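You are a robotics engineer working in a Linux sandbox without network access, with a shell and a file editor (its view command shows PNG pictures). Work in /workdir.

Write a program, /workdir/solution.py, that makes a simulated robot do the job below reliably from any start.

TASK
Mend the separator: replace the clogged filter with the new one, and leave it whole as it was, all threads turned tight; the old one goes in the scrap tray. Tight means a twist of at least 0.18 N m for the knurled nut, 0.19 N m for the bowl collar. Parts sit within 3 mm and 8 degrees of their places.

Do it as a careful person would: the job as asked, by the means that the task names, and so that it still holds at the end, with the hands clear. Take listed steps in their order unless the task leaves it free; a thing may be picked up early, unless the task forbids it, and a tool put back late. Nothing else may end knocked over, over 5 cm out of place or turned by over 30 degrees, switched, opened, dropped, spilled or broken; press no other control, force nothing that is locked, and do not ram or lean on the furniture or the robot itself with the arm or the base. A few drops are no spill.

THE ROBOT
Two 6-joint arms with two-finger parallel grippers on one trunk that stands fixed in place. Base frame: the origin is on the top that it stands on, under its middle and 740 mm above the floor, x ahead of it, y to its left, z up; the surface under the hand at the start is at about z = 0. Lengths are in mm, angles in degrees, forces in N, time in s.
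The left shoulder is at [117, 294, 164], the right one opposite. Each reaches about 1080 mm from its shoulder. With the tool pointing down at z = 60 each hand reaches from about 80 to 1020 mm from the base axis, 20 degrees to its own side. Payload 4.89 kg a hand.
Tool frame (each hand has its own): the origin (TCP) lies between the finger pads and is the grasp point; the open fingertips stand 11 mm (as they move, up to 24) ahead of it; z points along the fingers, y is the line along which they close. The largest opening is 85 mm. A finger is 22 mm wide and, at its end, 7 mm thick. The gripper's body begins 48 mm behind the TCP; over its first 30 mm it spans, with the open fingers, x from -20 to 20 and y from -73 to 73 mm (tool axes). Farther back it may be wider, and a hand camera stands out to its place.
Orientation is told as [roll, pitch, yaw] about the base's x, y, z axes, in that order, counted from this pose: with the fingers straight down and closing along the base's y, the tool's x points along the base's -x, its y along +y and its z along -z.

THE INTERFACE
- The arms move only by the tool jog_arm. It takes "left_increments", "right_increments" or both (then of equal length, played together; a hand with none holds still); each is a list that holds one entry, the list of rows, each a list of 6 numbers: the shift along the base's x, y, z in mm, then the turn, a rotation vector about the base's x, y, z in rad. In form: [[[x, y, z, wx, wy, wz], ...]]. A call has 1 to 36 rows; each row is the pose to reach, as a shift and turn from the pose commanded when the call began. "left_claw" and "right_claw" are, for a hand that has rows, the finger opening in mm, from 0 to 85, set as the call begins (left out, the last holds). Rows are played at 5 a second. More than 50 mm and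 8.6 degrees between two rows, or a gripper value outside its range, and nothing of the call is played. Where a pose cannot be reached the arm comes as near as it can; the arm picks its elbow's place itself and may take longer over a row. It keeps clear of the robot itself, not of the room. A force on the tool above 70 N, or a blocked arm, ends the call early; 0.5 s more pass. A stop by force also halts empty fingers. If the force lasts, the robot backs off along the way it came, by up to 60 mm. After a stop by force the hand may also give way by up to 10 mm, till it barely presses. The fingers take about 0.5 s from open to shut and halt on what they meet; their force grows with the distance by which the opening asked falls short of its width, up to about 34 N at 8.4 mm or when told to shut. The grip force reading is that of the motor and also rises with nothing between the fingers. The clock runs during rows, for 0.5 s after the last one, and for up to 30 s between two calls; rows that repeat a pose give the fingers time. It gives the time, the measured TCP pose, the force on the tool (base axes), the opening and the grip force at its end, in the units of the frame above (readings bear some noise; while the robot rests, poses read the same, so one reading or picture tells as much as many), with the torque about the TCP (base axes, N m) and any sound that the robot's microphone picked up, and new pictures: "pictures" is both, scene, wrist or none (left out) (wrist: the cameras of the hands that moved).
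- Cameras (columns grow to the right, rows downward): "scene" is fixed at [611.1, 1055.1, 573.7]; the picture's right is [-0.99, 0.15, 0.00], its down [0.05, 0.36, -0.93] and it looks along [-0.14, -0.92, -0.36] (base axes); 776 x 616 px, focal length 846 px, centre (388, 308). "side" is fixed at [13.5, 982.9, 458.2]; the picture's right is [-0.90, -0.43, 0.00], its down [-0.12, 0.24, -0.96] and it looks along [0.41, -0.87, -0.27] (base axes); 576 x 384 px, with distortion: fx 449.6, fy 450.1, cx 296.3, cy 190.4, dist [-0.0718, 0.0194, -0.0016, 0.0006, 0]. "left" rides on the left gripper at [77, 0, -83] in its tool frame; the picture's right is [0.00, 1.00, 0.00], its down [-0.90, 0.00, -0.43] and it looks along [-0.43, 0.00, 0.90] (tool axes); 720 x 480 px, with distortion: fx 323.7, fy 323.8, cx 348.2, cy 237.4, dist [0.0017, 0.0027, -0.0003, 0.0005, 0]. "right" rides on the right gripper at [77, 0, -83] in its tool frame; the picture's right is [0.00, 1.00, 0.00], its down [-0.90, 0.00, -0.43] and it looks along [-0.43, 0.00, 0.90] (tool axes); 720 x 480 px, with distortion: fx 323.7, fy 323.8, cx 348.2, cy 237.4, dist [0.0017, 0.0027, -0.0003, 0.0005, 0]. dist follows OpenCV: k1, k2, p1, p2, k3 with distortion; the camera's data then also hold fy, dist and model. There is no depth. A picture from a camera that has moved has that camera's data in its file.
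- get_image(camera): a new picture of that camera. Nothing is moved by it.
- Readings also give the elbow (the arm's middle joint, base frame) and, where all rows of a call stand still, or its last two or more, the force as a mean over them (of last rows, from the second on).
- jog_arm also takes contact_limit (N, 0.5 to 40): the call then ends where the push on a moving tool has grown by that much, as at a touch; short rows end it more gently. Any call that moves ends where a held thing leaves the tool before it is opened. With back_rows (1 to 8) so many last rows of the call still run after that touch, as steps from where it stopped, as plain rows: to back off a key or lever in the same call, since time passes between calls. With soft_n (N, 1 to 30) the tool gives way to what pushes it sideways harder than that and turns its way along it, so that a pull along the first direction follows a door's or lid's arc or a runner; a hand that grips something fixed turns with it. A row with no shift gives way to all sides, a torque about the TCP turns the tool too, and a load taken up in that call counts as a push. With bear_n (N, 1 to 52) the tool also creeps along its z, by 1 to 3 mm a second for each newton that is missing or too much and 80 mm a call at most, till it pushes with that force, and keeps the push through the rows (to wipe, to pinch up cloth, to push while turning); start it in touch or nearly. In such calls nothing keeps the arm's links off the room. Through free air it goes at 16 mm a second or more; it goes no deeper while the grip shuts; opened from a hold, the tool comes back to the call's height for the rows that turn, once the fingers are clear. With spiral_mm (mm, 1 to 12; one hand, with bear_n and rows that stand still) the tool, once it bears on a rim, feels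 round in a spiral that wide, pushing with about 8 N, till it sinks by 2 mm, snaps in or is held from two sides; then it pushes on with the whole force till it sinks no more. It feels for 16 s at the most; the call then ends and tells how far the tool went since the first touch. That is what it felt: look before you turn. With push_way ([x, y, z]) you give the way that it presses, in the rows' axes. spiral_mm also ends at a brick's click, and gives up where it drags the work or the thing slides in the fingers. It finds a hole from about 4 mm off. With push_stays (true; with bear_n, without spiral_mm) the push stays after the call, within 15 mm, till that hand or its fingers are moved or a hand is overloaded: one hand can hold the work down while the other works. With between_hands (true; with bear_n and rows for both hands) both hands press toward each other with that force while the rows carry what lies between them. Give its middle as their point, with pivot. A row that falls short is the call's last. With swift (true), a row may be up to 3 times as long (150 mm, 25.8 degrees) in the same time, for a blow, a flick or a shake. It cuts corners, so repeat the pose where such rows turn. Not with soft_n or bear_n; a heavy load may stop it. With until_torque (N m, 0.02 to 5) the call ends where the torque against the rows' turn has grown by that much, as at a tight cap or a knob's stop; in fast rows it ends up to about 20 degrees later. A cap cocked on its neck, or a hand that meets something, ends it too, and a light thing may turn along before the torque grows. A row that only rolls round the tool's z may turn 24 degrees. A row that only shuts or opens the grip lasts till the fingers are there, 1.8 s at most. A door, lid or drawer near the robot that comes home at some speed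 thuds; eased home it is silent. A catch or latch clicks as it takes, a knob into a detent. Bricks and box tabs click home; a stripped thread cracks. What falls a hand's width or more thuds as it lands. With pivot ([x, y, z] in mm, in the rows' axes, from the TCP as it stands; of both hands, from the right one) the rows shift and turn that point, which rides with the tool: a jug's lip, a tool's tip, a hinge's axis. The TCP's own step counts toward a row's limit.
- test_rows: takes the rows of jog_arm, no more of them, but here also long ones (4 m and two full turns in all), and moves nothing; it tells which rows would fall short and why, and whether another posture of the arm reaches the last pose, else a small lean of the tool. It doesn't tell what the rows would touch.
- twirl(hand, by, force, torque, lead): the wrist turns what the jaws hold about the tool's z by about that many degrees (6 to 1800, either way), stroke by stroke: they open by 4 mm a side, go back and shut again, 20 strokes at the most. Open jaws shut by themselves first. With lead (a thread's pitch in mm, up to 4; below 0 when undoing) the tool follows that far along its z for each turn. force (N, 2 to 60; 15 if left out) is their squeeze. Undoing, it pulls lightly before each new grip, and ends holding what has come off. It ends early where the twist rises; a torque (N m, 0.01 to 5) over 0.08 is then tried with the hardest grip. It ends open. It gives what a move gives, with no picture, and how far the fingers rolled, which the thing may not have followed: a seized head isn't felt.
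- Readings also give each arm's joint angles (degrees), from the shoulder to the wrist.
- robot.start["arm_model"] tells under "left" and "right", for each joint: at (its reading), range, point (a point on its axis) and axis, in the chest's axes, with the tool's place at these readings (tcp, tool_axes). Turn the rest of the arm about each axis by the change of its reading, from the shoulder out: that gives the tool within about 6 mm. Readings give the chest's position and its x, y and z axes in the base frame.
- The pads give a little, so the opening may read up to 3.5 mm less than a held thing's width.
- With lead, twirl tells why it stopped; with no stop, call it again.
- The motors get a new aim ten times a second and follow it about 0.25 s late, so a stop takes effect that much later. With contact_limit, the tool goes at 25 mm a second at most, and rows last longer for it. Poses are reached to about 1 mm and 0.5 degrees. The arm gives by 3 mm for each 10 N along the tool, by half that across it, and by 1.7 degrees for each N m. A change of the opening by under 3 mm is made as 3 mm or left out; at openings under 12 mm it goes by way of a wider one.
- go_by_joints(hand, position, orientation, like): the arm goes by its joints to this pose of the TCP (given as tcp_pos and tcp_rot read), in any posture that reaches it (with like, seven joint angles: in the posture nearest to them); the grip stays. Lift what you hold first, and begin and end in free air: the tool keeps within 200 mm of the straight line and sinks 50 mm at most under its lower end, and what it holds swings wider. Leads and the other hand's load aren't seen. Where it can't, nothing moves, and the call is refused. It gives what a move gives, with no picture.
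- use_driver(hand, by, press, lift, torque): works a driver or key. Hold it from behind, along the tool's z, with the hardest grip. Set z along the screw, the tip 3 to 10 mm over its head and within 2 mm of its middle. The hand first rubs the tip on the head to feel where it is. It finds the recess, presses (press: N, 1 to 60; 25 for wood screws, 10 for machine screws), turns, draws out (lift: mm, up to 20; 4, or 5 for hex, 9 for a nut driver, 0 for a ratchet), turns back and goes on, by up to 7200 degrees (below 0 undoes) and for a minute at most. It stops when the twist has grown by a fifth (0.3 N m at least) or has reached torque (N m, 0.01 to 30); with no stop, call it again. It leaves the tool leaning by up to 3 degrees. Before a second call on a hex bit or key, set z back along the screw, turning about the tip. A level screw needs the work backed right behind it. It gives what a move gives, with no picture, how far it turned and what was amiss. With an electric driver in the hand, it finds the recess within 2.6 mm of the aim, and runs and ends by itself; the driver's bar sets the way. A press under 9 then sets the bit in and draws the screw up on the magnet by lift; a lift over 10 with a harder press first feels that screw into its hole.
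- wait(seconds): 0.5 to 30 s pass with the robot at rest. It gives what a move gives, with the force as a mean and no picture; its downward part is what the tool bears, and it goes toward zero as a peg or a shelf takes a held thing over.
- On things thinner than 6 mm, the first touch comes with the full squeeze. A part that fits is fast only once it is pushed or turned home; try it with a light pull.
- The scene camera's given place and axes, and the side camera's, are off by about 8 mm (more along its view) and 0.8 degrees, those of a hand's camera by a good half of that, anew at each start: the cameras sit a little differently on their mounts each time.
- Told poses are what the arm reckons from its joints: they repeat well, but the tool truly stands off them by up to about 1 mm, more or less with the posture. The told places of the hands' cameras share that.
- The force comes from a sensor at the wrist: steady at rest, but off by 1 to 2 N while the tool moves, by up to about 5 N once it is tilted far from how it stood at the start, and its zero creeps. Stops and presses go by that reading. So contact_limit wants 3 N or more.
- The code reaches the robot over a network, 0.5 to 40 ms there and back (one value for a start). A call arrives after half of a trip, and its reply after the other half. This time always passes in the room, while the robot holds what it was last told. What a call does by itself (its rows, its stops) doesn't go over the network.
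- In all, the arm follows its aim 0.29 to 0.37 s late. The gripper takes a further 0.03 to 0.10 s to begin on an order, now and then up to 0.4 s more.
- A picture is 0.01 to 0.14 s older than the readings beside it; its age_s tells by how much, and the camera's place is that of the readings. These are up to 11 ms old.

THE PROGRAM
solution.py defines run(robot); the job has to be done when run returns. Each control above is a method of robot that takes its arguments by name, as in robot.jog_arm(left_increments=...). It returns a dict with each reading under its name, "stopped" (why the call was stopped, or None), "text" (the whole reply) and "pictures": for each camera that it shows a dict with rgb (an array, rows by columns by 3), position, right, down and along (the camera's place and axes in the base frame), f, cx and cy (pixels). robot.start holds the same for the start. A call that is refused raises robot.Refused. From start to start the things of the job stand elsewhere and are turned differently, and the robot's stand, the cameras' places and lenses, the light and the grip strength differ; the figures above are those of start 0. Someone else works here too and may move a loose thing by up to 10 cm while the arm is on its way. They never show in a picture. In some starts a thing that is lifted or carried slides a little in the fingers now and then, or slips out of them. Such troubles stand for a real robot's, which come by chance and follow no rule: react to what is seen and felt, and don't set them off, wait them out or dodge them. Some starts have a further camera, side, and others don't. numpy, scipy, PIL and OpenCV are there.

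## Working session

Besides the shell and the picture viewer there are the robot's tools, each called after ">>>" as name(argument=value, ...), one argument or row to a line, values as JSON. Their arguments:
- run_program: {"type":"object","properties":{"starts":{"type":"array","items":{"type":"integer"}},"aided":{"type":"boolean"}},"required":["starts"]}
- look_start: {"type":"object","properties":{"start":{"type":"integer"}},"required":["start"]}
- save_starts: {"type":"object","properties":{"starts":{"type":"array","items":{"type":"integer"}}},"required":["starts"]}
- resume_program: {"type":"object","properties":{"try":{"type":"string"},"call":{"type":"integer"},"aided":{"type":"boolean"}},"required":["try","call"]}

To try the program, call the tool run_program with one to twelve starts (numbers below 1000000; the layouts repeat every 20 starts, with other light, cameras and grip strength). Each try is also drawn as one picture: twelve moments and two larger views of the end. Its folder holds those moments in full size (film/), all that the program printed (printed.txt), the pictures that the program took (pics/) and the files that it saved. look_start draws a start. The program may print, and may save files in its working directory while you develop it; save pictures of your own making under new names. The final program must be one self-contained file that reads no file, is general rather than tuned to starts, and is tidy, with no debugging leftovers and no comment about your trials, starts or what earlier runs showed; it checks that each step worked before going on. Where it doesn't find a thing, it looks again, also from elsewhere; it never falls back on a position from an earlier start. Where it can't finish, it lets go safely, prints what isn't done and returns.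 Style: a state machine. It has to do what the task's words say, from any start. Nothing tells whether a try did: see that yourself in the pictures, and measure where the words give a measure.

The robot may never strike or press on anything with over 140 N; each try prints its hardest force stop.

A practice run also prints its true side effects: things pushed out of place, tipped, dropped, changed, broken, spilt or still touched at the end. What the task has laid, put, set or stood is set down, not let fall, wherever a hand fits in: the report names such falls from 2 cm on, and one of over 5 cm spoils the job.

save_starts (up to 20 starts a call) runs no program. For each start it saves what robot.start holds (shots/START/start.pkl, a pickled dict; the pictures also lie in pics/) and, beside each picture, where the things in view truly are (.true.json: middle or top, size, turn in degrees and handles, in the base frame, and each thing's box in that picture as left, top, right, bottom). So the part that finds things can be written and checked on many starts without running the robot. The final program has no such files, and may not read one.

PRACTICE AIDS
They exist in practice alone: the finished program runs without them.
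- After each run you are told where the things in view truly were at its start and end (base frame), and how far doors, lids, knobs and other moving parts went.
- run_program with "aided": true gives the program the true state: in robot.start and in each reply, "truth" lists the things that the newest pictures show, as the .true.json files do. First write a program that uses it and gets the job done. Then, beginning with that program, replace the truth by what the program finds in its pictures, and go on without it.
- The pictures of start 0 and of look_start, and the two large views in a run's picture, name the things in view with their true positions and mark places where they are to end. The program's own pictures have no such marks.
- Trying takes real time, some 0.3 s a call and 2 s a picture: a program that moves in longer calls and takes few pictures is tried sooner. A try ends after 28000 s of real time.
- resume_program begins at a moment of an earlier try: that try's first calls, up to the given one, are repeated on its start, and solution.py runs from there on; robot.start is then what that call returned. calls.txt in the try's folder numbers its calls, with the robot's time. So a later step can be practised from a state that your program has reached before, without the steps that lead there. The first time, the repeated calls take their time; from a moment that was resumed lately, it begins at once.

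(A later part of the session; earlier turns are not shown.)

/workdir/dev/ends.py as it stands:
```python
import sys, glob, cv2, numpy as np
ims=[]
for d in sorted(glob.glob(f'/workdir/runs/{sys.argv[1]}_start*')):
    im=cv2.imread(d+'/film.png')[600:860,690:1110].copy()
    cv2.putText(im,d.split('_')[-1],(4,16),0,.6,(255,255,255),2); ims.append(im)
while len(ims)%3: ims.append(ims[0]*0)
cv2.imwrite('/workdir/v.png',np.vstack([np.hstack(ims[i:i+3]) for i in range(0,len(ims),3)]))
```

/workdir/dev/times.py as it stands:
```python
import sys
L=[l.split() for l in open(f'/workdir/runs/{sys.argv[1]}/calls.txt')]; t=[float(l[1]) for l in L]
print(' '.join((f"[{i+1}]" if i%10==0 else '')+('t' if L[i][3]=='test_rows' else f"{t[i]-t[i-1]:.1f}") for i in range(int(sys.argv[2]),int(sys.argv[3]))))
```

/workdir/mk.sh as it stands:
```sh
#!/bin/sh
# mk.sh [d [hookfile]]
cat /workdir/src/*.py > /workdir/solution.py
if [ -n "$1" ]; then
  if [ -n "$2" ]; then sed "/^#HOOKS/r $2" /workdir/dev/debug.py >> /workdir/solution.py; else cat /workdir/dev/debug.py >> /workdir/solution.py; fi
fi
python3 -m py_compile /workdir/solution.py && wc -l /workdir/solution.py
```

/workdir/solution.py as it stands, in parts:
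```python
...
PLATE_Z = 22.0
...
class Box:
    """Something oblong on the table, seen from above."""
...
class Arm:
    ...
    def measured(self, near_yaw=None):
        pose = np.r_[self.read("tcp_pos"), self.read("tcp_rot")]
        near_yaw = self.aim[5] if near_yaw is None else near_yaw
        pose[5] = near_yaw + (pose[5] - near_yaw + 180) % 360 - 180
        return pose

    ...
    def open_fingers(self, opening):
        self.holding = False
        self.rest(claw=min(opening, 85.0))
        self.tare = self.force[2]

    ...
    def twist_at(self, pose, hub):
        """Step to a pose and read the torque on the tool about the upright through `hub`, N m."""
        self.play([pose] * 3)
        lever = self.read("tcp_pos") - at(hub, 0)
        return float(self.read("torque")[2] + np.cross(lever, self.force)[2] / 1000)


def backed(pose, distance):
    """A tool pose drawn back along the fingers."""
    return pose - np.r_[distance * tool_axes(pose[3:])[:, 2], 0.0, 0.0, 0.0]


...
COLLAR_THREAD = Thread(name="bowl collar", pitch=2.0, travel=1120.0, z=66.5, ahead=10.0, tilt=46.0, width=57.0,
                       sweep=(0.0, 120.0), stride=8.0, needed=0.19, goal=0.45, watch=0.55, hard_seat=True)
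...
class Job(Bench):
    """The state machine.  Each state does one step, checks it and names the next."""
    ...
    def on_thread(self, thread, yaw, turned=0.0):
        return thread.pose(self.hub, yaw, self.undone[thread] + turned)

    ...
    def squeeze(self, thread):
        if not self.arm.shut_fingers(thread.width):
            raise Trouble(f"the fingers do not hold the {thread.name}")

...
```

>>> run_program(
  starts=[73,74,75,76,77,78,79,80,81,82,83,84],
)

```text
start 73: the program ran to its end; ended at 997 s after 481 calls; force stops 0; side effects: none; picture: runs/045_start73/film.png
truly, at the start (base frame, mm): vane ring middle [340.0, 95.0, 72.0], turned -90.0 degrees; new filter middle [239.0, -124.0, 22.0], turned 157.0 degrees; baffle disc middle [340.0, 95.0, 108.0], turned -86.0 degrees; separator bowl middle [340.0, 95.0, 108.0], turned -90.0 degrees; knurled nut middle [340.0, 95.0, 119.0], turned -90.0 degrees; bowl collar middle [340.0, 95.0, 62.0], turned -90.0 degrees; clogged filter middle [340.0, 95.0, 90.0], turned -90.0 degrees; trap scrap top [338.0, -85.0, 12.0], turned 102.0 degrees; separator leaflet middle [603.0, 64.0, 133.0], turned -92.0 degrees; scrap tray middle [338.0, -85.0, 19.0], turned 102.0 degrees; separator head middle [340.0, 95.0, 68.0], turned -90.0 degrees; work board middle [340.0, 95.0, 4.0], turned -90.0 degrees
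truly, at the end (base frame, mm): vane ring middle [338.0, 93.0, 72.0], turned -92.0 degrees; new filter middle [337.0, 93.0, 90.0], turned 155.0 degrees; baffle disc middle [338.0, 92.0, 108.0], turned -95.0 degrees; separator bowl middle [338.0, 93.0, 107.0], turned -90.0 degrees; knurled nut middle [338.0, 92.0, 119.0], turned 64.0 degrees; bowl collar middle [338.0, 92.0, 61.0], turned -12.0 degrees; clogged filter middle [337.0, -85.0, 26.0], turned -90.0 degrees; trap scrap top [338.0, -84.0, 12.0], turned 102.0 degrees; separator head middle [338.0, 92.0, 68.0], turned -90.0 degrees; work board middle [340.0, 96.0, 4.0], turned -90.0 degrees; separator leaflet middle [603.0, 64.0, 133.0], turned -92.0 degrees; scrap tray middle [338.0, -84.0, 19.0], turned 102.0 degrees
The knurled nut is tight at 0.34 N m.
The bowl collar is tight at 0.55 N m.
The separator is mended and the clogged filter is in the scrap tray.

start 74: the program ran to its end; ended at 1005 s after 481 calls; force stops 0; side effects: none; picture: runs/045_start74/film.png
truly, at the start (base frame, mm): vane ring middle [390.0, 45.0, 72.0], turned -90.0 degrees; new filter middle [304.0, 74.0, 22.0], turned -99.0 degrees; baffle disc middle [390.0, 45.0, 108.0], turned -86.0 degrees; separator bowl middle [390.0, 45.0, 108.0], turned -90.0 degrees; knurled nut middle [390.0, 45.0, 119.0], turned -90.0 degrees; bowl collar middle [390.0, 45.0, 62.0], turned -90.0 degrees; clogged filter middle [390.0, 45.0, 90.0], turned -90.0 degrees; trap scrap top [450.0, -175.0, 12.0], turned -90.0 degrees; separator leaflet middle [653.0, 19.0, 133.0], turned -91.0 degrees; scrap tray middle [450.0, -175.0, 19.0], turned -90.0 degrees; separator head middle [390.0, 45.0, 68.0], turned -90.0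 degrees; work board middle [390.0, 45.0, 4.0], turned -90.0 degrees
truly, at the end (base frame, mm): vane ring middle [390.0, 45.0, 72.0], turned -91.0 degrees; new filter middle [390.0, 45.0, 90.0], turned -104.0 degrees; baffle disc middle [390.0, 45.0, 108.0], turned -73.0 degrees; separator bowl middle [390.0, 45.0, 107.0], turned -90.0 degrees; knurled nut middle [390.0, 45.0, 119.0], turned -20.0 degrees; bowl collar middle [390.0, 45.0, 61.0], turned -13.0 degrees; clogged filter middle [450.0, -175.0, 26.0], turned -90.0 degrees; trap scrap top [451.0, -174.0, 12.0], turned -90.0 degrees; separator head middle [390.0, 45.0, 68.0], turned -90.0 degrees; work board middle [391.0, 45.0, 4.0], turned -90.0 degrees; separator leaflet middle [653.0, 19.0, 133.0], turned -91.0 degrees; scrap tray middle [451.0, -174.0, 19.0], turned -90.0 degrees
The knurled nut is tight at 0.33 N m.
The bowl collar is tight at 0.55 N m.
The separator is mended and the clogged filter is in the scrap tray.

start 75: the program ran to its end; ended at 921 s after 457 calls; force stops 0; side effects: none; picture: runs/045_start75/film.png
truly, at the start (base frame, mm): vane ring middle [390.0, 45.0, 72.0], turned -90.0 degrees; new filter middle [286.0, -51.0, 22.0], turned 47.0 degrees; baffle disc middle [390.0, 45.0, 108.0], turned -86.0 degrees; separator bowl middle [390.0, 45.0, 108.0], turned -90.0 degrees; knurled nut middle [390.0, 45.0, 119.0], turned -90.0 degrees; bowl collar middle [390.0, 45.0, 62.0], turned -90.0 degrees; clogged filter middle [390.0, 45.0, 90.0], turned -90.0 degrees; trap scrap top [450.0, -175.0, 12.0], turned -90.0 degrees; separator leaflet middle [645.0, 30.0, 133.0], turned -89.0 degrees; scrap tray middle [450.0, -175.0, 19.0], turned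 -90.0 degrees; separator head middle [390.0, 45.0, 68.0], turned -90.0 degrees; work board middle [390.0, 45.0, 4.0], turned -90.0 degrees
truly, at the end (base frame, mm): vane ring middle [390.0, 43.0, 72.0], turned -92.0 degrees; new filter middle [390.0, 44.0, 90.0], turned 44.0 degrees; baffle disc middle [390.0, 44.0, 108.0], turned -75.0 degrees; separator bowl middle [389.0, 44.0, 107.0], turned -90.0 degrees; knurled nut middle [390.0, 44.0, 119.0], turned -12.0 degrees; bowl collar middle [390.0, 44.0, 61.0], turned -21.0 degrees; clogged filter middle [449.0, -174.0, 26.0], turned -91.0 degrees; trap scrap top [450.0, -175.0, 12.0], turned -90.0 degrees; separator head middle [390.0, 44.0, 68.0], turned -90.0 degrees; work board middle [391.0, 45.0, 4.0], turned -90.0 degrees; separator leaflet middle [645.0, 30.0, 133.0], turned -89.0 degrees; scrap tray middle [450.0, -175.0, 19.0], turned -90.0 degrees
The knurled nut is tight at 0.39 N m.
The bowl collar is tight at 0.71 N m.
The separator is mended and the clogged filter is in the scrap tray.

start 76: the program ran to its end; ended at 906 s after 460 calls; force stops 0; side effects: none; picture: runs/045_start76/film.png
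truly, at the start (base frame, mm): vane ring middle [340.0, 95.0, 72.0], turned -90.0 degrees; new filter middle [234.0, 53.0, 22.0], turned -96.0 degrees; baffle disc middle [340.0, 95.0, 108.0], turned -86.0 degrees; separator bowl middle [340.0, 95.0, 108.0], turned -90.0 degrees; knurled nut middle [340.0, 95.0, 119.0], turned -90.0 degrees; bowl collar middle [340.0, 95.0, 62.0], turned -90.0 degrees; clogged filter middle [340.0, 95.0, 90.0], turned -90.0 degrees; trap scrap top [400.0, -125.0, 12.0], turned -90.0 degrees; scrap tray middle [400.0, -125.0, 19.0], turned -90.0 degrees; separator leaflet middle [600.0, 82.0, 133.0], turned -88.0 degrees; separator head middle [340.0, 95.0, 68.0], turned -90.0 degrees
truly, at the end (base frame, mm): vane ring middle [340.0, 94.0, 72.0], turned -92.0 degrees; new filter middle [339.0, 94.0, 90.0], turned -99.0 degrees; baffle disc middle [339.0, 94.0, 108.0], turned -46.0 degrees; separator bowl middle [339.0, 94.0, 107.0], turned -90.0 degrees; knurled nut middle [340.0, 94.0, 119.0], turned 1.0 degrees; bowl collar middle [340.0, 94.0, 61.0], turned -22.0 degrees; clogged filter middle [400.0, -126.0, 26.0], turned -90.0 degrees; trap scrap top [400.0, -125.0, 12.0], turned -90.0 degrees; separator head middle [340.0, 94.0, 68.0], turned -90.0 degrees; work board middle [340.0, 95.0, 4.0], turned -90.0 degrees; separator leaflet middle [600.0, 82.0, 133.0], turned -88.0 degrees; scrap tray middle [400.0, -125.0, 19.0], turned -90.0 degrees
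The knurled nut is tight at 0.33 N m.
The bowl collar is tight at 0.58 N m.
The separator is mended and the clogged filter is in the scrap tray.

start 77: the program ran to its end; ended at 945 s after 463 calls; force stops 0; side effects: none; picture: runs/045_start77/film.png
truly, at the start (base frame, mm): vane ring middle [390.0, 45.0, 72.0], turned -90.0 degrees; new filter middle [335.0, -134.0, 22.0], turned 95.0 degrees; baffle disc middle [390.0, 45.0, 108.0], turned -86.0 degrees; separator bowl middle [390.0, 45.0, 108.0], turned -90.0 degrees; knurled nut middle [390.0, 45.0, 119.0], turned -90.0 degrees; bowl collar middle [390.0, 45.0, 62.0], turned -90.0 degrees; clogged filter middle [390.0, 45.0, 90.0], turned -90.0 degrees; trap scrap top [450.0, -175.0, 12.0], turned -90.0 degrees; separator leaflet middle [650.0, 45.0, 133.0], turned -90.0 degrees; scrap tray middle [450.0, -175.0, 19.0], turned -90.0 degrees; separator head middle [390.0, 45.0, 68.0], turned -90.0 degrees; work board middle [390.0, 45.0, 4.0], turned -90.0 degrees
truly, at the end (base frame, mm): vane ring middle [390.0, 45.0, 72.0], turned -92.0 degrees; new filter middle [390.0, 45.0, 90.0], turned 93.0 degrees; baffle disc middle [390.0, 45.0, 108.0], turned -76.0 degrees; separator bowl middle [389.0, 45.0, 107.0], turned -90.0 degrees; knurled nut middle [389.0, 45.0, 119.0], turned -8.0 degrees; bowl collar middle [389.0, 45.0, 61.0], turned -9.0 degrees; clogged filter middle [450.0, -175.0, 26.0], turned -90.0 degrees; trap scrap top [450.0, -174.0, 12.0], turned -90.0 degrees; separator head middle [389.0, 45.0, 68.0], turned -90.0 degrees; work board middle [390.0, 46.0, 4.0], turned -90.0 degrees; separator leaflet middle [650.0, 45.0, 133.0], turned -90.0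 degrees; scrap tray middle [450.0, -174.0, 19.0], turned -90.0 degrees
The knurled nut is tight at 0.33 N m.
The bowl collar is tight at 0.56 N m.
The separator is mended and the clogged filter is in the scrap tray.

start 78: the program ran to its end; ended at 973 s after 475 calls; force stops 0; side effects: none; picture: runs/045_start78/film.png
truly, at the start (base frame, mm): vane ring middle [290.0, -5.0, 72.0], turned -90.0 degrees; new filter middle [180.0, 3.0, 22.0], turned -3.0 degrees; baffle disc middle [290.0, -5.0, 108.0], turned -86.0 degrees; separator bowl middle [290.0, -5.0, 108.0], turned -90.0 degrees; knurled nut middle [290.0, -5.0, 119.0], turned -90.0 degrees; bowl collar middle [290.0, -5.0, 62.0], turned -90.0 degrees; clogged filter middle [290.0, -5.0, 90.0], turned -90.0 degrees; trap scrap top [350.0, -225.0, 12.0], turned -90.0 degrees; separator leaflet middle [557.0, 39.0, 133.0], turned -89.0 degrees; scrap tray middle [350.0, -225.0, 19.0], turned -90.0 degrees
truly, at the end (base frame, mm): vane ring middle [290.0, -6.0, 72.0], turned -91.0 degrees; new filter middle [290.0, -6.0, 90.0], turned -4.0 degrees; baffle disc middle [291.0, -7.0, 108.0], turned -88.0 degrees; separator bowl middle [290.0, -6.0, 107.0], turned -90.0 degrees; knurled nut middle [290.0, -7.0, 119.0], turned 7.0 degrees; bowl collar middle [290.0, -7.0, 61.0], turned -8.0 degrees; clogged filter middle [351.0, -225.0, 26.0], turned -90.0 degrees; trap scrap top [351.0, -224.0, 12.0], turned -90.0 degrees; separator head middle [290.0, -7.0, 68.0], turned -90.0 degrees; work board middle [291.0, -4.0, 4.0], turned -90.0 degrees; separator leaflet middle [557.0, 39.0, 133.0], turned -89.0 degrees; scrap tray middle [351.0, -224.0, 19.0], turned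 -90.0 degrees
In scrap_filter: the part has slipped from the fingers
The knurled nut is tight at 0.35 N m.
The bowl collar is tight at 0.66 N m.
The separator is mended and the clogged filter is in the scrap tray.

start 79: the program ran to its end; ended at 947 s after 455 calls; force stops 0; side effects: none; picture: runs/045_start79/film.png
truly, at the start (base frame, mm): vane ring middle [340.0, 95.0, 72.0], turned -90.0 degrees; new filter middle [267.0, -101.0, 22.0], turned -177.0 degrees; baffle disc middle [340.0, 95.0, 108.0], turned -86.0 degrees; separator bowl middle [340.0, 95.0, 108.0], turned -90.0 degrees; knurled nut middle [340.0, 95.0, 119.0], turned -90.0 degrees; bowl collar middle [340.0, 95.0, 62.0], turned -90.0 degrees; clogged filter middle [340.0, 95.0, 90.0], turned -90.0 degrees; trap scrap top [400.0, -125.0, 12.0], turned -90.0 degrees; separator leaflet middle [600.0, 95.0, 133.0], turned -90.0 degrees; scrap tray middle [400.0, -125.0, 19.0], turned -90.0 degrees; separator head middle [340.0, 95.0, 68.0], turned -90.0 degrees; work board middle [340.0, 95.0, 4.0], turned -90.0 degrees
truly, at the end (base frame, mm): vane ring middle [338.0, 93.0, 72.0], turned -91.0 degrees; new filter middle [337.0, 92.0, 90.0], turned -179.0 degrees; baffle disc middle [338.0, 93.0, 108.0], turned -85.0 degrees; separator bowl middle [337.0, 92.0, 107.0], turned -89.0 degrees; knurled nut middle [338.0, 92.0, 119.0], turned 2.0 degrees; bowl collar middle [338.0, 92.0, 61.0], turned -29.0 degrees; clogged filter middle [400.0, -124.0, 26.0], turned -91.0 degrees; trap scrap top [400.0, -125.0, 12.0], turned -90.0 degrees; separator head middle [338.0, 92.0, 68.0], turned -90.0 degrees; work board middle [340.0, 95.0, 4.0], turned -90.0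 degrees; separator leaflet middle [600.0, 95.0, 133.0], turned -90.0 degrees; scrap tray middle [400.0, -125.0, 19.0], turned -90.0 degrees
The knurled nut is tight at 0.35 N m.
The bowl collar is tight at 0.82 N m.
The separator is mended and the clogged filter is in the scrap tray.

start 80: the program ran to its end; ended at 1047 s after 536 calls; force stops 0; side effects: none; picture: runs/045_start80/film.png
truly, at the start (base frame, mm): vane ring middle [290.0, 145.0, 72.0], turned -90.0 degrees; new filter middle [166.0, 42.0, 22.0], turned 57.0 degrees; baffle disc middle [290.0, 145.0, 108.0], turned -86.0 degrees; separator bowl middle [290.0, 145.0, 108.0], turned -90.0 degrees; knurled nut middle [290.0, 145.0, 119.0], turned -90.0 degrees; bowl collar middle [290.0, 145.0, 62.0], turned -90.0 degrees; clogged filter middle [290.0, 145.0, 90.0], turned -90.0 degrees; trap scrap top [251.0, -43.0, 12.0], turned 168.0 degrees; separator leaflet middle [551.0, 160.0, 133.0], turned -89.0 degrees; separator head middle [290.0, 145.0, 68.0], turned -90.0 degrees; scrap tray middle [251.0, -43.0, 19.0], turned 168.0 degrees; work board middle [290.0, 145.0, 4.0], turned -90.0 degrees
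truly, at the end (base frame, mm): vane ring middle [290.0, 145.0, 72.0], turned -91.0 degrees; new filter middle [290.0, 145.0, 90.0], turned -4.0 degrees; baffle disc middle [290.0, 145.0, 108.0], turned -89.0 degrees; separator bowl middle [290.0, 145.0, 107.0], turned -91.0 degrees; knurled nut middle [290.0, 144.0, 119.0], turned -129.0 degrees; bowl collar middle [290.0, 144.0, 61.0], turned -11.0 degrees; clogged filter middle [250.0, -42.0, 26.0], turned -89.0 degrees; trap scrap top [251.0, -42.0, 12.0], turned 168.0 degrees; separator head middle [290.0, 144.0, 68.0], turned -90.0 degrees; work board middle [290.0, 146.0, 4.0], turned -90.0 degrees; separator leaflet middle [551.0, 160.0, 133.0], turned -89.0 degrees; scrap tray middle [251.0, -42.0, 19.0], turned 168.0 degrees
In fit_nut: the part has slipped from the fingers
The knurled nut is tight at 0.33 N m.
The bowl collar is tight at 0.48 N m.
The separator is mended and the clogged filter is in the scrap tray.

start 81: the program ran to its end; ended at 935 s after 451 calls; force stops 0; side effects: none; picture: runs/045_start81/film.png
truly, at the start (base frame, mm): vane ring middle [340.0, 95.0, 72.0], turned -90.0 degrees; new filter middle [240.0, -83.0, 22.0], turned 150.0 degrees; baffle disc middle [340.0, 95.0, 108.0], turned -86.0 degrees; separator bowl middle [340.0, 95.0, 108.0], turned -90.0 degrees; knurled nut middle [340.0, 95.0, 119.0], turned -90.0 degrees; bowl collar middle [340.0, 95.0, 62.0], turned -90.0 degrees; clogged filter middle [340.0, 95.0, 90.0], turned -90.0 degrees; trap scrap top [400.0, -125.0, 12.0], turned -90.0 degrees; separator leaflet middle [603.0, 78.0, 133.0], turned -91.0 degrees; scrap tray middle [400.0, -125.0, 19.0], turned -90.0 degrees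; separator head middle [340.0, 95.0, 68.0], turned -90.0 degrees; work board middle [340.0, 95.0, 4.0], turned -90.0 degrees
truly, at the end (base frame, mm): vane ring middle [340.0, 94.0, 72.0], turned -91.0 degrees; new filter middle [339.0, 94.0, 90.0], turned 149.0 degrees; baffle disc middle [339.0, 94.0, 108.0], turned -88.0 degrees; separator bowl middle [340.0, 94.0, 107.0], turned -91.0 degrees; knurled nut middle [340.0, 94.0, 119.0], turned 6.0 degrees; bowl collar middle [340.0, 94.0, 61.0], turned -18.0 degrees; clogged filter middle [400.0, -126.0, 26.0], turned -90.0 degrees; trap scrap top [401.0, -125.0, 12.0], turned -90.0 degrees; separator head middle [340.0, 94.0, 68.0], turned -90.0 degrees; work board middle [341.0, 95.0, 4.0], turned -90.0 degrees; separator leaflet middle [603.0, 78.0, 133.0], turned -91.0 degrees; scrap tray middle [401.0, -125.0, 19.0], turned -90.0 degrees
The knurled nut is tight at 0.32 N m.
The bowl collar is tight at 0.59 N m.
The separator is mended and the clogged filter is in the scrap tray.

start 82: the program ran to its end; ended at 914 s after 458 calls; force stops 0; side effects: none; picture: runs/045_start82/film.png
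truly, at the start (base frame, mm): vane ring middle [340.0, 95.0, 72.0], turned -90.0 degrees; new filter middle [281.0, -63.0, 22.0], turned 60.0 degrees; baffle disc middle [340.0, 95.0, 108.0], turned -86.0 degrees; separator bowl middle [340.0, 95.0, 108.0], turned -90.0 degrees; knurled nut middle [340.0, 95.0, 119.0], turned -90.0 degrees; bowl collar middle [340.0, 95.0, 62.0], turned -90.0 degrees; clogged filter middle [340.0, 95.0, 90.0], turned -90.0 degrees; trap scrap top [400.0, -125.0, 12.0], turned -90.0 degrees; separator leaflet middle [600.0, 95.0, 133.0], turned -90.0 degrees; scrap tray middle [400.0, -125.0, 19.0], turned -90.0 degrees; separator head middle [340.0, 95.0, 68.0], turned -90.0 degrees
truly, at the end (base frame, mm): vane ring middle [339.0, 95.0, 72.0], turned -91.0 degrees; new filter middle [340.0, 95.0, 90.0], turned 59.0 degrees; baffle disc middle [339.0, 95.0, 108.0], turned -87.0 degrees; separator bowl middle [339.0, 95.0, 107.0], turned -90.0 degrees; knurled nut middle [339.0, 95.0, 119.0], turned 5.0 degrees; bowl collar middle [339.0, 95.0, 61.0], turned -12.0 degrees; clogged filter middle [400.0, -123.0, 26.0], turned -90.0 degrees; trap scrap top [400.0, -124.0, 12.0], turned -90.0 degrees; separator head middle [339.0, 95.0, 68.0], turned -90.0 degrees; work board middle [340.0, 96.0, 4.0], turned -90.0 degrees; separator leaflet middle [600.0, 95.0, 133.0], turned -90.0 degrees; scrap tray middle [400.0, -124.0, 19.0], turned -90.0 degrees
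The knurled nut is tight at 0.34 N m.
The bowl collar is tight at 0.92 N m.
The separator is mended and the clogged filter is in the scrap tray.

start 83: the program ran to its end; ended at 920 s after 466 calls; force stops 0; side effects: none; picture: runs/045_start83/film.png
truly, at the start (base frame, mm): vane ring middle [390.0, 145.0, 72.0], turned -90.0 degrees; new filter middle [236.0, -40.0, 18.0], turned 125.0 degrees; baffle disc middle [390.0, 145.0, 108.0], turned -85.0 degrees; separator bowl middle [390.0, 145.0, 108.0], turned -90.0 degrees; knurled nut middle [390.0, 145.0, 119.0], turned -90.0 degrees; bowl collar middle [390.0, 145.0, 62.0], turned -90.0 degrees; clogged filter middle [390.0, 145.0, 90.0], turned -90.0 degrees; trap scrap top [450.0, -75.0, 12.0], turned -90.0 degrees; scrap tray middle [450.0, -75.0, 19.0], turned -90.0 degrees; separator leaflet middle [653.0, 172.0, 133.0], turned -90.0 degrees; separator head middle [390.0, 145.0, 68.0], turned -90.0 degrees
truly, at the end (base frame, mm): vane ring middle [389.0, 144.0, 72.0], turned -92.0 degrees; new filter middle [390.0, 144.0, 90.0], turned 125.0 degrees; baffle disc middle [389.0, 144.0, 108.0], turned -74.0 degrees; separator bowl middle [389.0, 144.0, 107.0], turned -91.0 degrees; knurled nut middle [389.0, 144.0, 119.0], turned 0.0 degrees; bowl collar middle [389.0, 144.0, 61.0], turned -24.0 degrees; clogged filter middle [449.0, -76.0, 26.0], turned -90.0 degrees; trap scrap top [450.0, -75.0, 12.0], turned -90.0 degrees; separator head middle [389.0, 144.0, 68.0], turned -91.0 degrees; work board middle [390.0, 145.0, 4.0], turned -90.0 degrees; separator leaflet middle [653.0, 172.0, 133.0], turned -90.0 degrees; scrap tray middle [450.0, -75.0, 19.0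], turned -90.0 degrees
The knurled nut is tight at 0.35 N m.
The bowl collar is tight at 0.88 N m.
The separator is mended and the clogged filter is in the scrap tray.

start 84: the program ran to its end; ended at 978 s after 486 calls; force stops 0; side effects: none; picture: runs/045_start84/film.png
truly, at the start (base frame, mm): vane ring middle [340.0, 95.0, 72.0], turned -90.0 degrees; new filter middle [207.0, 8.0, 22.0], turned -142.0 degrees; baffle disc middle [340.0, 95.0, 108.0], turned -86.0 degrees; separator bowl middle [340.0, 95.0, 108.0], turned -90.0 degrees; knurled nut middle [340.0, 95.0, 119.0], turned -90.0 degrees; bowl collar middle [340.0, 95.0, 62.0], turned -90.0 degrees; clogged filter middle [340.0, 95.0, 90.0], turned -90.0 degrees; trap scrap top [400.0, -125.0, 12.0], turned -90.0 degrees; separator leaflet middle [600.0, 95.0, 133.0], turned -90.0 degrees; scrap tray middle [400.0, -125.0, 19.0], turned -90.0 degrees; separator head middle [340.0, 95.0, 68.0], turned -90.0 degrees
truly, at the end (base frame, mm): vane ring middle [340.0, 95.0, 72.0], turned -92.0 degrees; new filter middle [340.0, 96.0, 90.0], turned -144.0 degrees; baffle disc middle [340.0, 95.0, 108.0], turned -75.0 degrees; separator bowl middle [340.0, 96.0, 107.0], turned -89.0 degrees; knurled nut middle [340.0, 95.0, 119.0], turned 165.0 degrees; bowl collar middle [340.0, 95.0, 61.0], turned -2.0 degrees; clogged filter middle [399.0, -125.0, 26.0], turned -90.0 degrees; trap scrap top [401.0, -124.0, 12.0], turned -90.0 degrees; separator head middle [340.0, 95.0, 68.0], turned -90.0 degrees; work board middle [341.0, 96.0, 4.0], turned -90.0 degrees; separator leaflet middle [600.0, 95.0, 133.0], turned -90.0 degrees; scrap tray middle [401.0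, -124.0, 19.0], turned -90.0 degrees
The knurled nut is tight at 0.39 N m.
The bowl collar is tight at 0.42 N m.
The separator is mended and the clogged filter is in the scrap tray.
```

```bash
cd /workdir && python3 dev/ends.py 045; for b in 026 031 037 038 044 045; do echo -n "$b: "; cat runs/${b}_*/printed.txt 2>/dev/null | grep -o "collar is tight at [0-9.]*" | awk '{printf "%s ",$5}'; echo; done; grep -h "screw_down (bowl" runs/04[14]_*/log.txt | cut -c1-240; for s in 82 83 79; do n=$(wc -l < runs/045_start$s/calls.txt); python3 dev/times.py 045_start$s $((n-52)) $n; done
```

```text
026: 0.56 0.39 0.59 0.46 0.44 0.35 0.64 0.43 0.38 0.59 0.38 0.84 
031: 0.44 0.58 0.57 0.63 0.66 0.68 0.72 0.44 0.49 0.59 0.61 0.68 
037: 0.64 0.67 0.73 0.43 0.60 0.70 0.44 0.53 0.51 0.42 0.48 0.67 
038: 0.51 0.44 0.71 0.55 0.42 0.47 0.65 0.46 0.57 0.43 0.67 0.49 
044: 0.45 0.44 0.47 0.48 0.48 0.52 
045: 0.55 0.55 0.71 0.58 0.56 0.66 0.82 0.48 0.59 0.92 0.88 0.42 
455/66    screw_down (bowl collar) -> 0.48 (3.79 -27.90)n17 38:0.05 30:-0.10 22:-0.02 14:-0.09 6:-0.08 0:-0.15 112:0.01 104:-0.00 97:-0.02 92:0.05 89:0.07 86:0.33 84:0.38 84:-0.10
469/70    screw_down (bowl collar) -> 0.45 (-8.40 -52.00)n23 112:0.01 104:-0.06 97:-0.07 92:-0.14 89:-0.10 86:-0.21 84:-0.25 82:-0.01 80:-0.28 78:-0.18 76:-0.03 74:0.14 72:0.26 72:-0.19
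465/68    screw_down (bowl collar) -> 0.44 (-0.40 -36.00)n19 22:-0.29 14:-0.07 6:-0.02 0:-0.02 112:-0.00 104:-0.12 97:-0.16 92:-0.07 89:-0.23 86:-0.22 84:0.07 82:-0.20 80:0.27 80:-0.17
446/59    screw_down (bowl collar) -> 0.47 (-0.40 -68.00)n19 22:0.34 14:0.36 6:0.34 0:0.40 112:0.18 104:0.23 97:0.19 92:0.35 89:0.06 86:0.17 84:0.37 82:0.57 80:0.79 80:0.32
443/58    screw_down (bowl collar) -> 0.48 (-14.40 -36.00)n26 92:0.18 89:0.24 86:0.17 84:0.21 82:0.16 80:0.28 78:0.33 76:0.08 74:-0.03 72:0.38 70:0.44 68:0.31 66:0.57 66:0.08
448/58    screw_down (bowl collar) -> 0.48 (-14.40 -56.00)n26 92:0.12 89:0.03 86:-0.02 84:0.10 82:0.01 80:0.17 78:-0.09 76:-0.05 74:0.32 72:-0.18 70:0.21 68:0.23 66:0.59 66:0.12
510/75    screw_down (bowl collar) -> 0.52 (-18.40 -51.70)n28 86:-0.14 84:-0.22 82:-0.18 80:-0.33 78:-0.28 76:-0.23 74:-0.19 72:0.08 70:0.14 68:0.24 66:0.17 64:0.22 62:0.36 62:-0.16
1.8 3.6 2.0 2.1 [411]1.2 1.2 1.2 1.2 1.2 1.2 1.2 1.2 1.3 1.4 [421]3.6 1.4 1.2 1.2 1.2 1.2 1.2 1.3 1.2 1.2 [431]1.2 1.2 1.2 1.2 1.2 1.2 1.3 1.2 1.2 1.2 [441]1.4 1.2 1.2 1.2 3.6 1.3 3.2 1.2 t 2.2 [451]1.2 t 1.2 1.2 t 3.7 1.2 4.2
1.2 1.2 1.2 1.2 1.2 1.3 [421]1.2 1.8 3.6 1.4 1.2 1.2 1.2 1.2 1.2 1.2 [431]1.2 1.2 1.2 1.3 1.2 1.2 1.2 1.2 1.2 1.2 [441]1.2 1.2 1.2 1.2 1.2 1.2 1.2 1.2 1.4 1.3 [451]1.2 1.2 3.8 1.2 3.2 1.2 t 2.2 1.2 t [461]1.2 1.2 t 3.2 1.2 4.7
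1.5 3.6 2.0 3.7 1.5 3.7 1.9 [411]3.7 1.5 2.1 1.3 1.3 1.3 1.3 1.3 1.3 1.3 [421]1.3 1.3 1.5 3.7 1.5 1.3 1.3 1.3 1.3 1.3 [431]1.3 1.3 1.3 1.3 1.3 1.3 1.3 1.5 1.3 1.3 [441]1.3 3.3 1.3 3.4 1.3 t 2.3 1.3 t 1.3 [451]1.3 t 3.3 1.3 4.6
```

View /workdir/v.png

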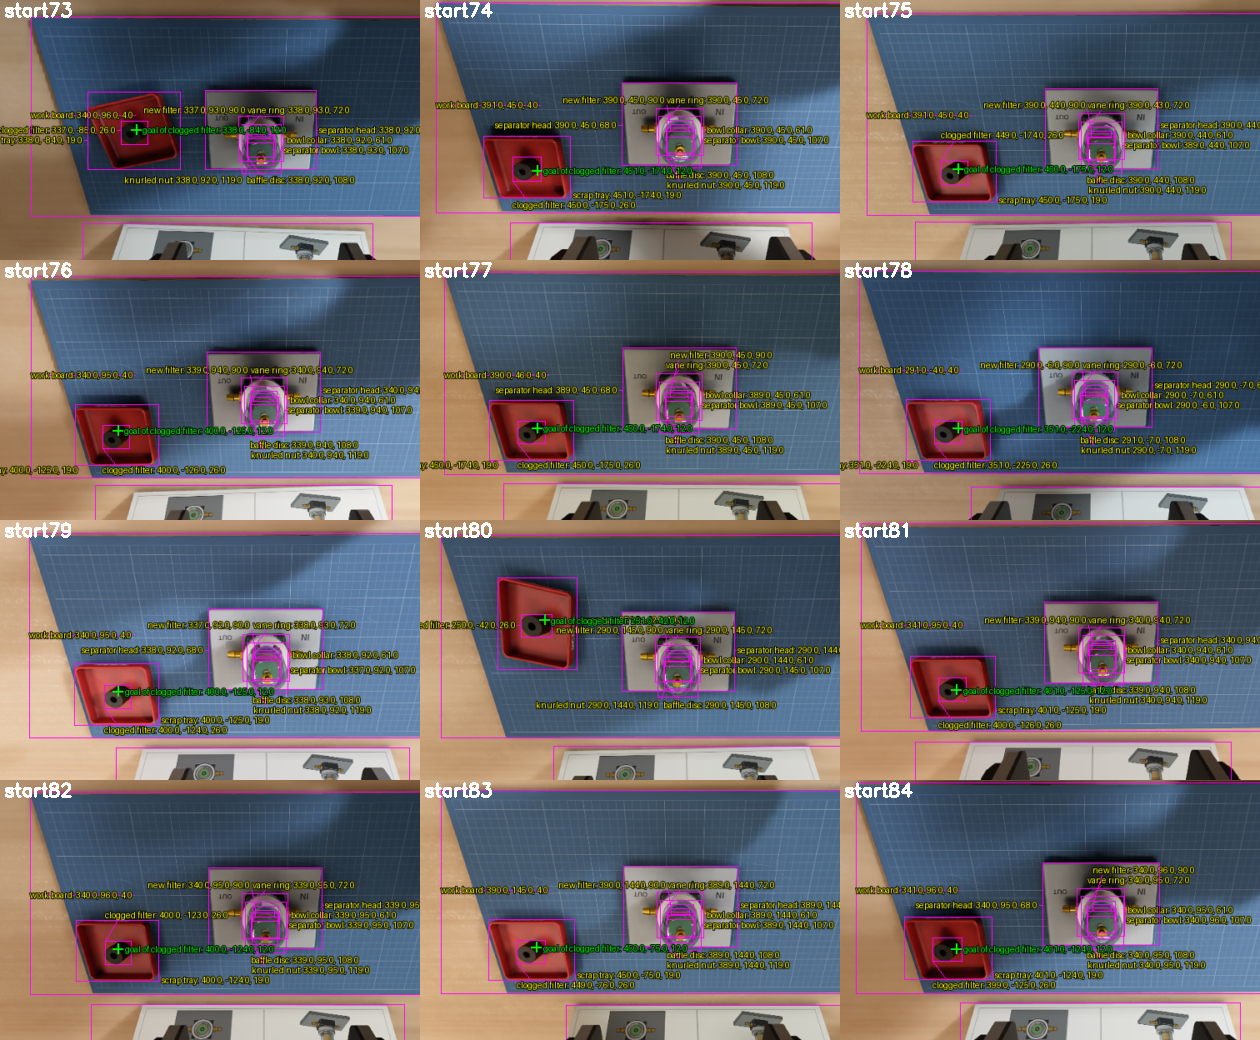

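```bash
cd /workdir && cat src/*.py > solution.py && cat >> solution.py <<'E'

def run(robot):
    j = Job(robot); t = COLLAR_THREAD; a = j.arm
    a.aim = a.measured(60.0); hub = backed(a.aim, -t.ahead)[:2]; yaw = a.aim[5]
    j.plate = Box(hub, 0.0, (110., 150.), PLATE_Z); print(a.aim, hub, a.opening)
    for sign, n in ((-1, 12), (1, 10)):
        zero = a.twist_at(j.on_thread(t, yaw), hub); j.squeeze(t); out = []
        for k in range(n):
            yaw += sign * 1.5
            out.append(round(a.twist_at(j.on_thread(t, yaw), hub) - zero, 2))
            out += [l for l in a.reply['text'].split('\n') if 'heard' in l]
        print('tightening' if sign < 0 else 'undoing', out)
        a.open_fingers(t.width + 12)
E
python3 -m py_compile solution.py
```

```text
(no output)
```

>>> resume_program(
  try="045_start82",
  call=442,
)

```text
start 82: the program ran to its end; ended at 923 s after 28 calls; force stops 0; side effects: none; picture: runs/046_start82/film.png
truly, at the start (base frame, mm): vane ring middle [340.0, 95.0, 72.0], turned -90.0 degrees; new filter middle [281.0, -63.0, 22.0], turned 60.0 degrees; baffle disc middle [340.0, 95.0, 108.0], turned -86.0 degrees; separator bowl middle [340.0, 95.0, 108.0], turned -90.0 degrees; knurled nut middle [340.0, 95.0, 119.0], turned -90.0 degrees; bowl collar middle [340.0, 95.0, 62.0], turned -90.0 degrees; clogged filter middle [340.0, 95.0, 90.0], turned -90.0 degrees; trap scrap top [400.0, -125.0, 12.0], turned -90.0 degrees; separator leaflet middle [600.0, 95.0, 133.0], turned -90.0 degrees; scrap tray middle [400.0, -125.0, 19.0], turned -90.0 degrees; separator head middle [340.0, 95.0, 68.0], turned -90.0 degrees
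truly, at the end (base frame, mm): vane ring middle [339.0, 95.0, 72.0], turned -94.0 degrees; new filter middle [339.0, 94.0, 90.0], turned 56.0 degrees; baffle disc middle [339.0, 94.0, 108.0], turned -91.0 degrees; separator bowl middle [339.0, 94.0, 107.0], turned -94.0 degrees; knurled nut middle [338.0, 94.0, 119.0], turned 2.0 degrees; bowl collar middle [338.0, 94.0, 61.0], turned -20.0 degrees; clogged filter middle [400.0, -123.0, 26.0], turned -90.0 degrees; separator head middle [338.0, 94.0, 68.0], turned -94.0 degrees; work board middle [340.0, 96.0, 4.0], turned -90.0 degrees; scrap tray middle [400.0, -124.0, 19.0], turned -90.0 degrees; separator leaflet middle [600.0, 95.0, 133.0], turned -90.0 degrees
[ 3.361e+02  8.940e+01  7.460e+01  2.000e-01 -4.590e+01  6.140e+01] [339.50694385  95.72169769] 69.0
tightening [0.73, 0.79, 1.02, 1.07, 1.2, 1.36, 1.31, 1.11, 1.37, 0.08, 0.05, 0.64]
undoing [0.52, 0.22, -0.25, -0.04, -0.34, -0.72, -0.72, -1.05, -1.13, -0.98]
```

```bash
cd /workdir && ./mk.sh && cmp solution.py runs/045_start73/solution.py && echo identical
```

```text
1673 /workdir/solution.py
identical
```

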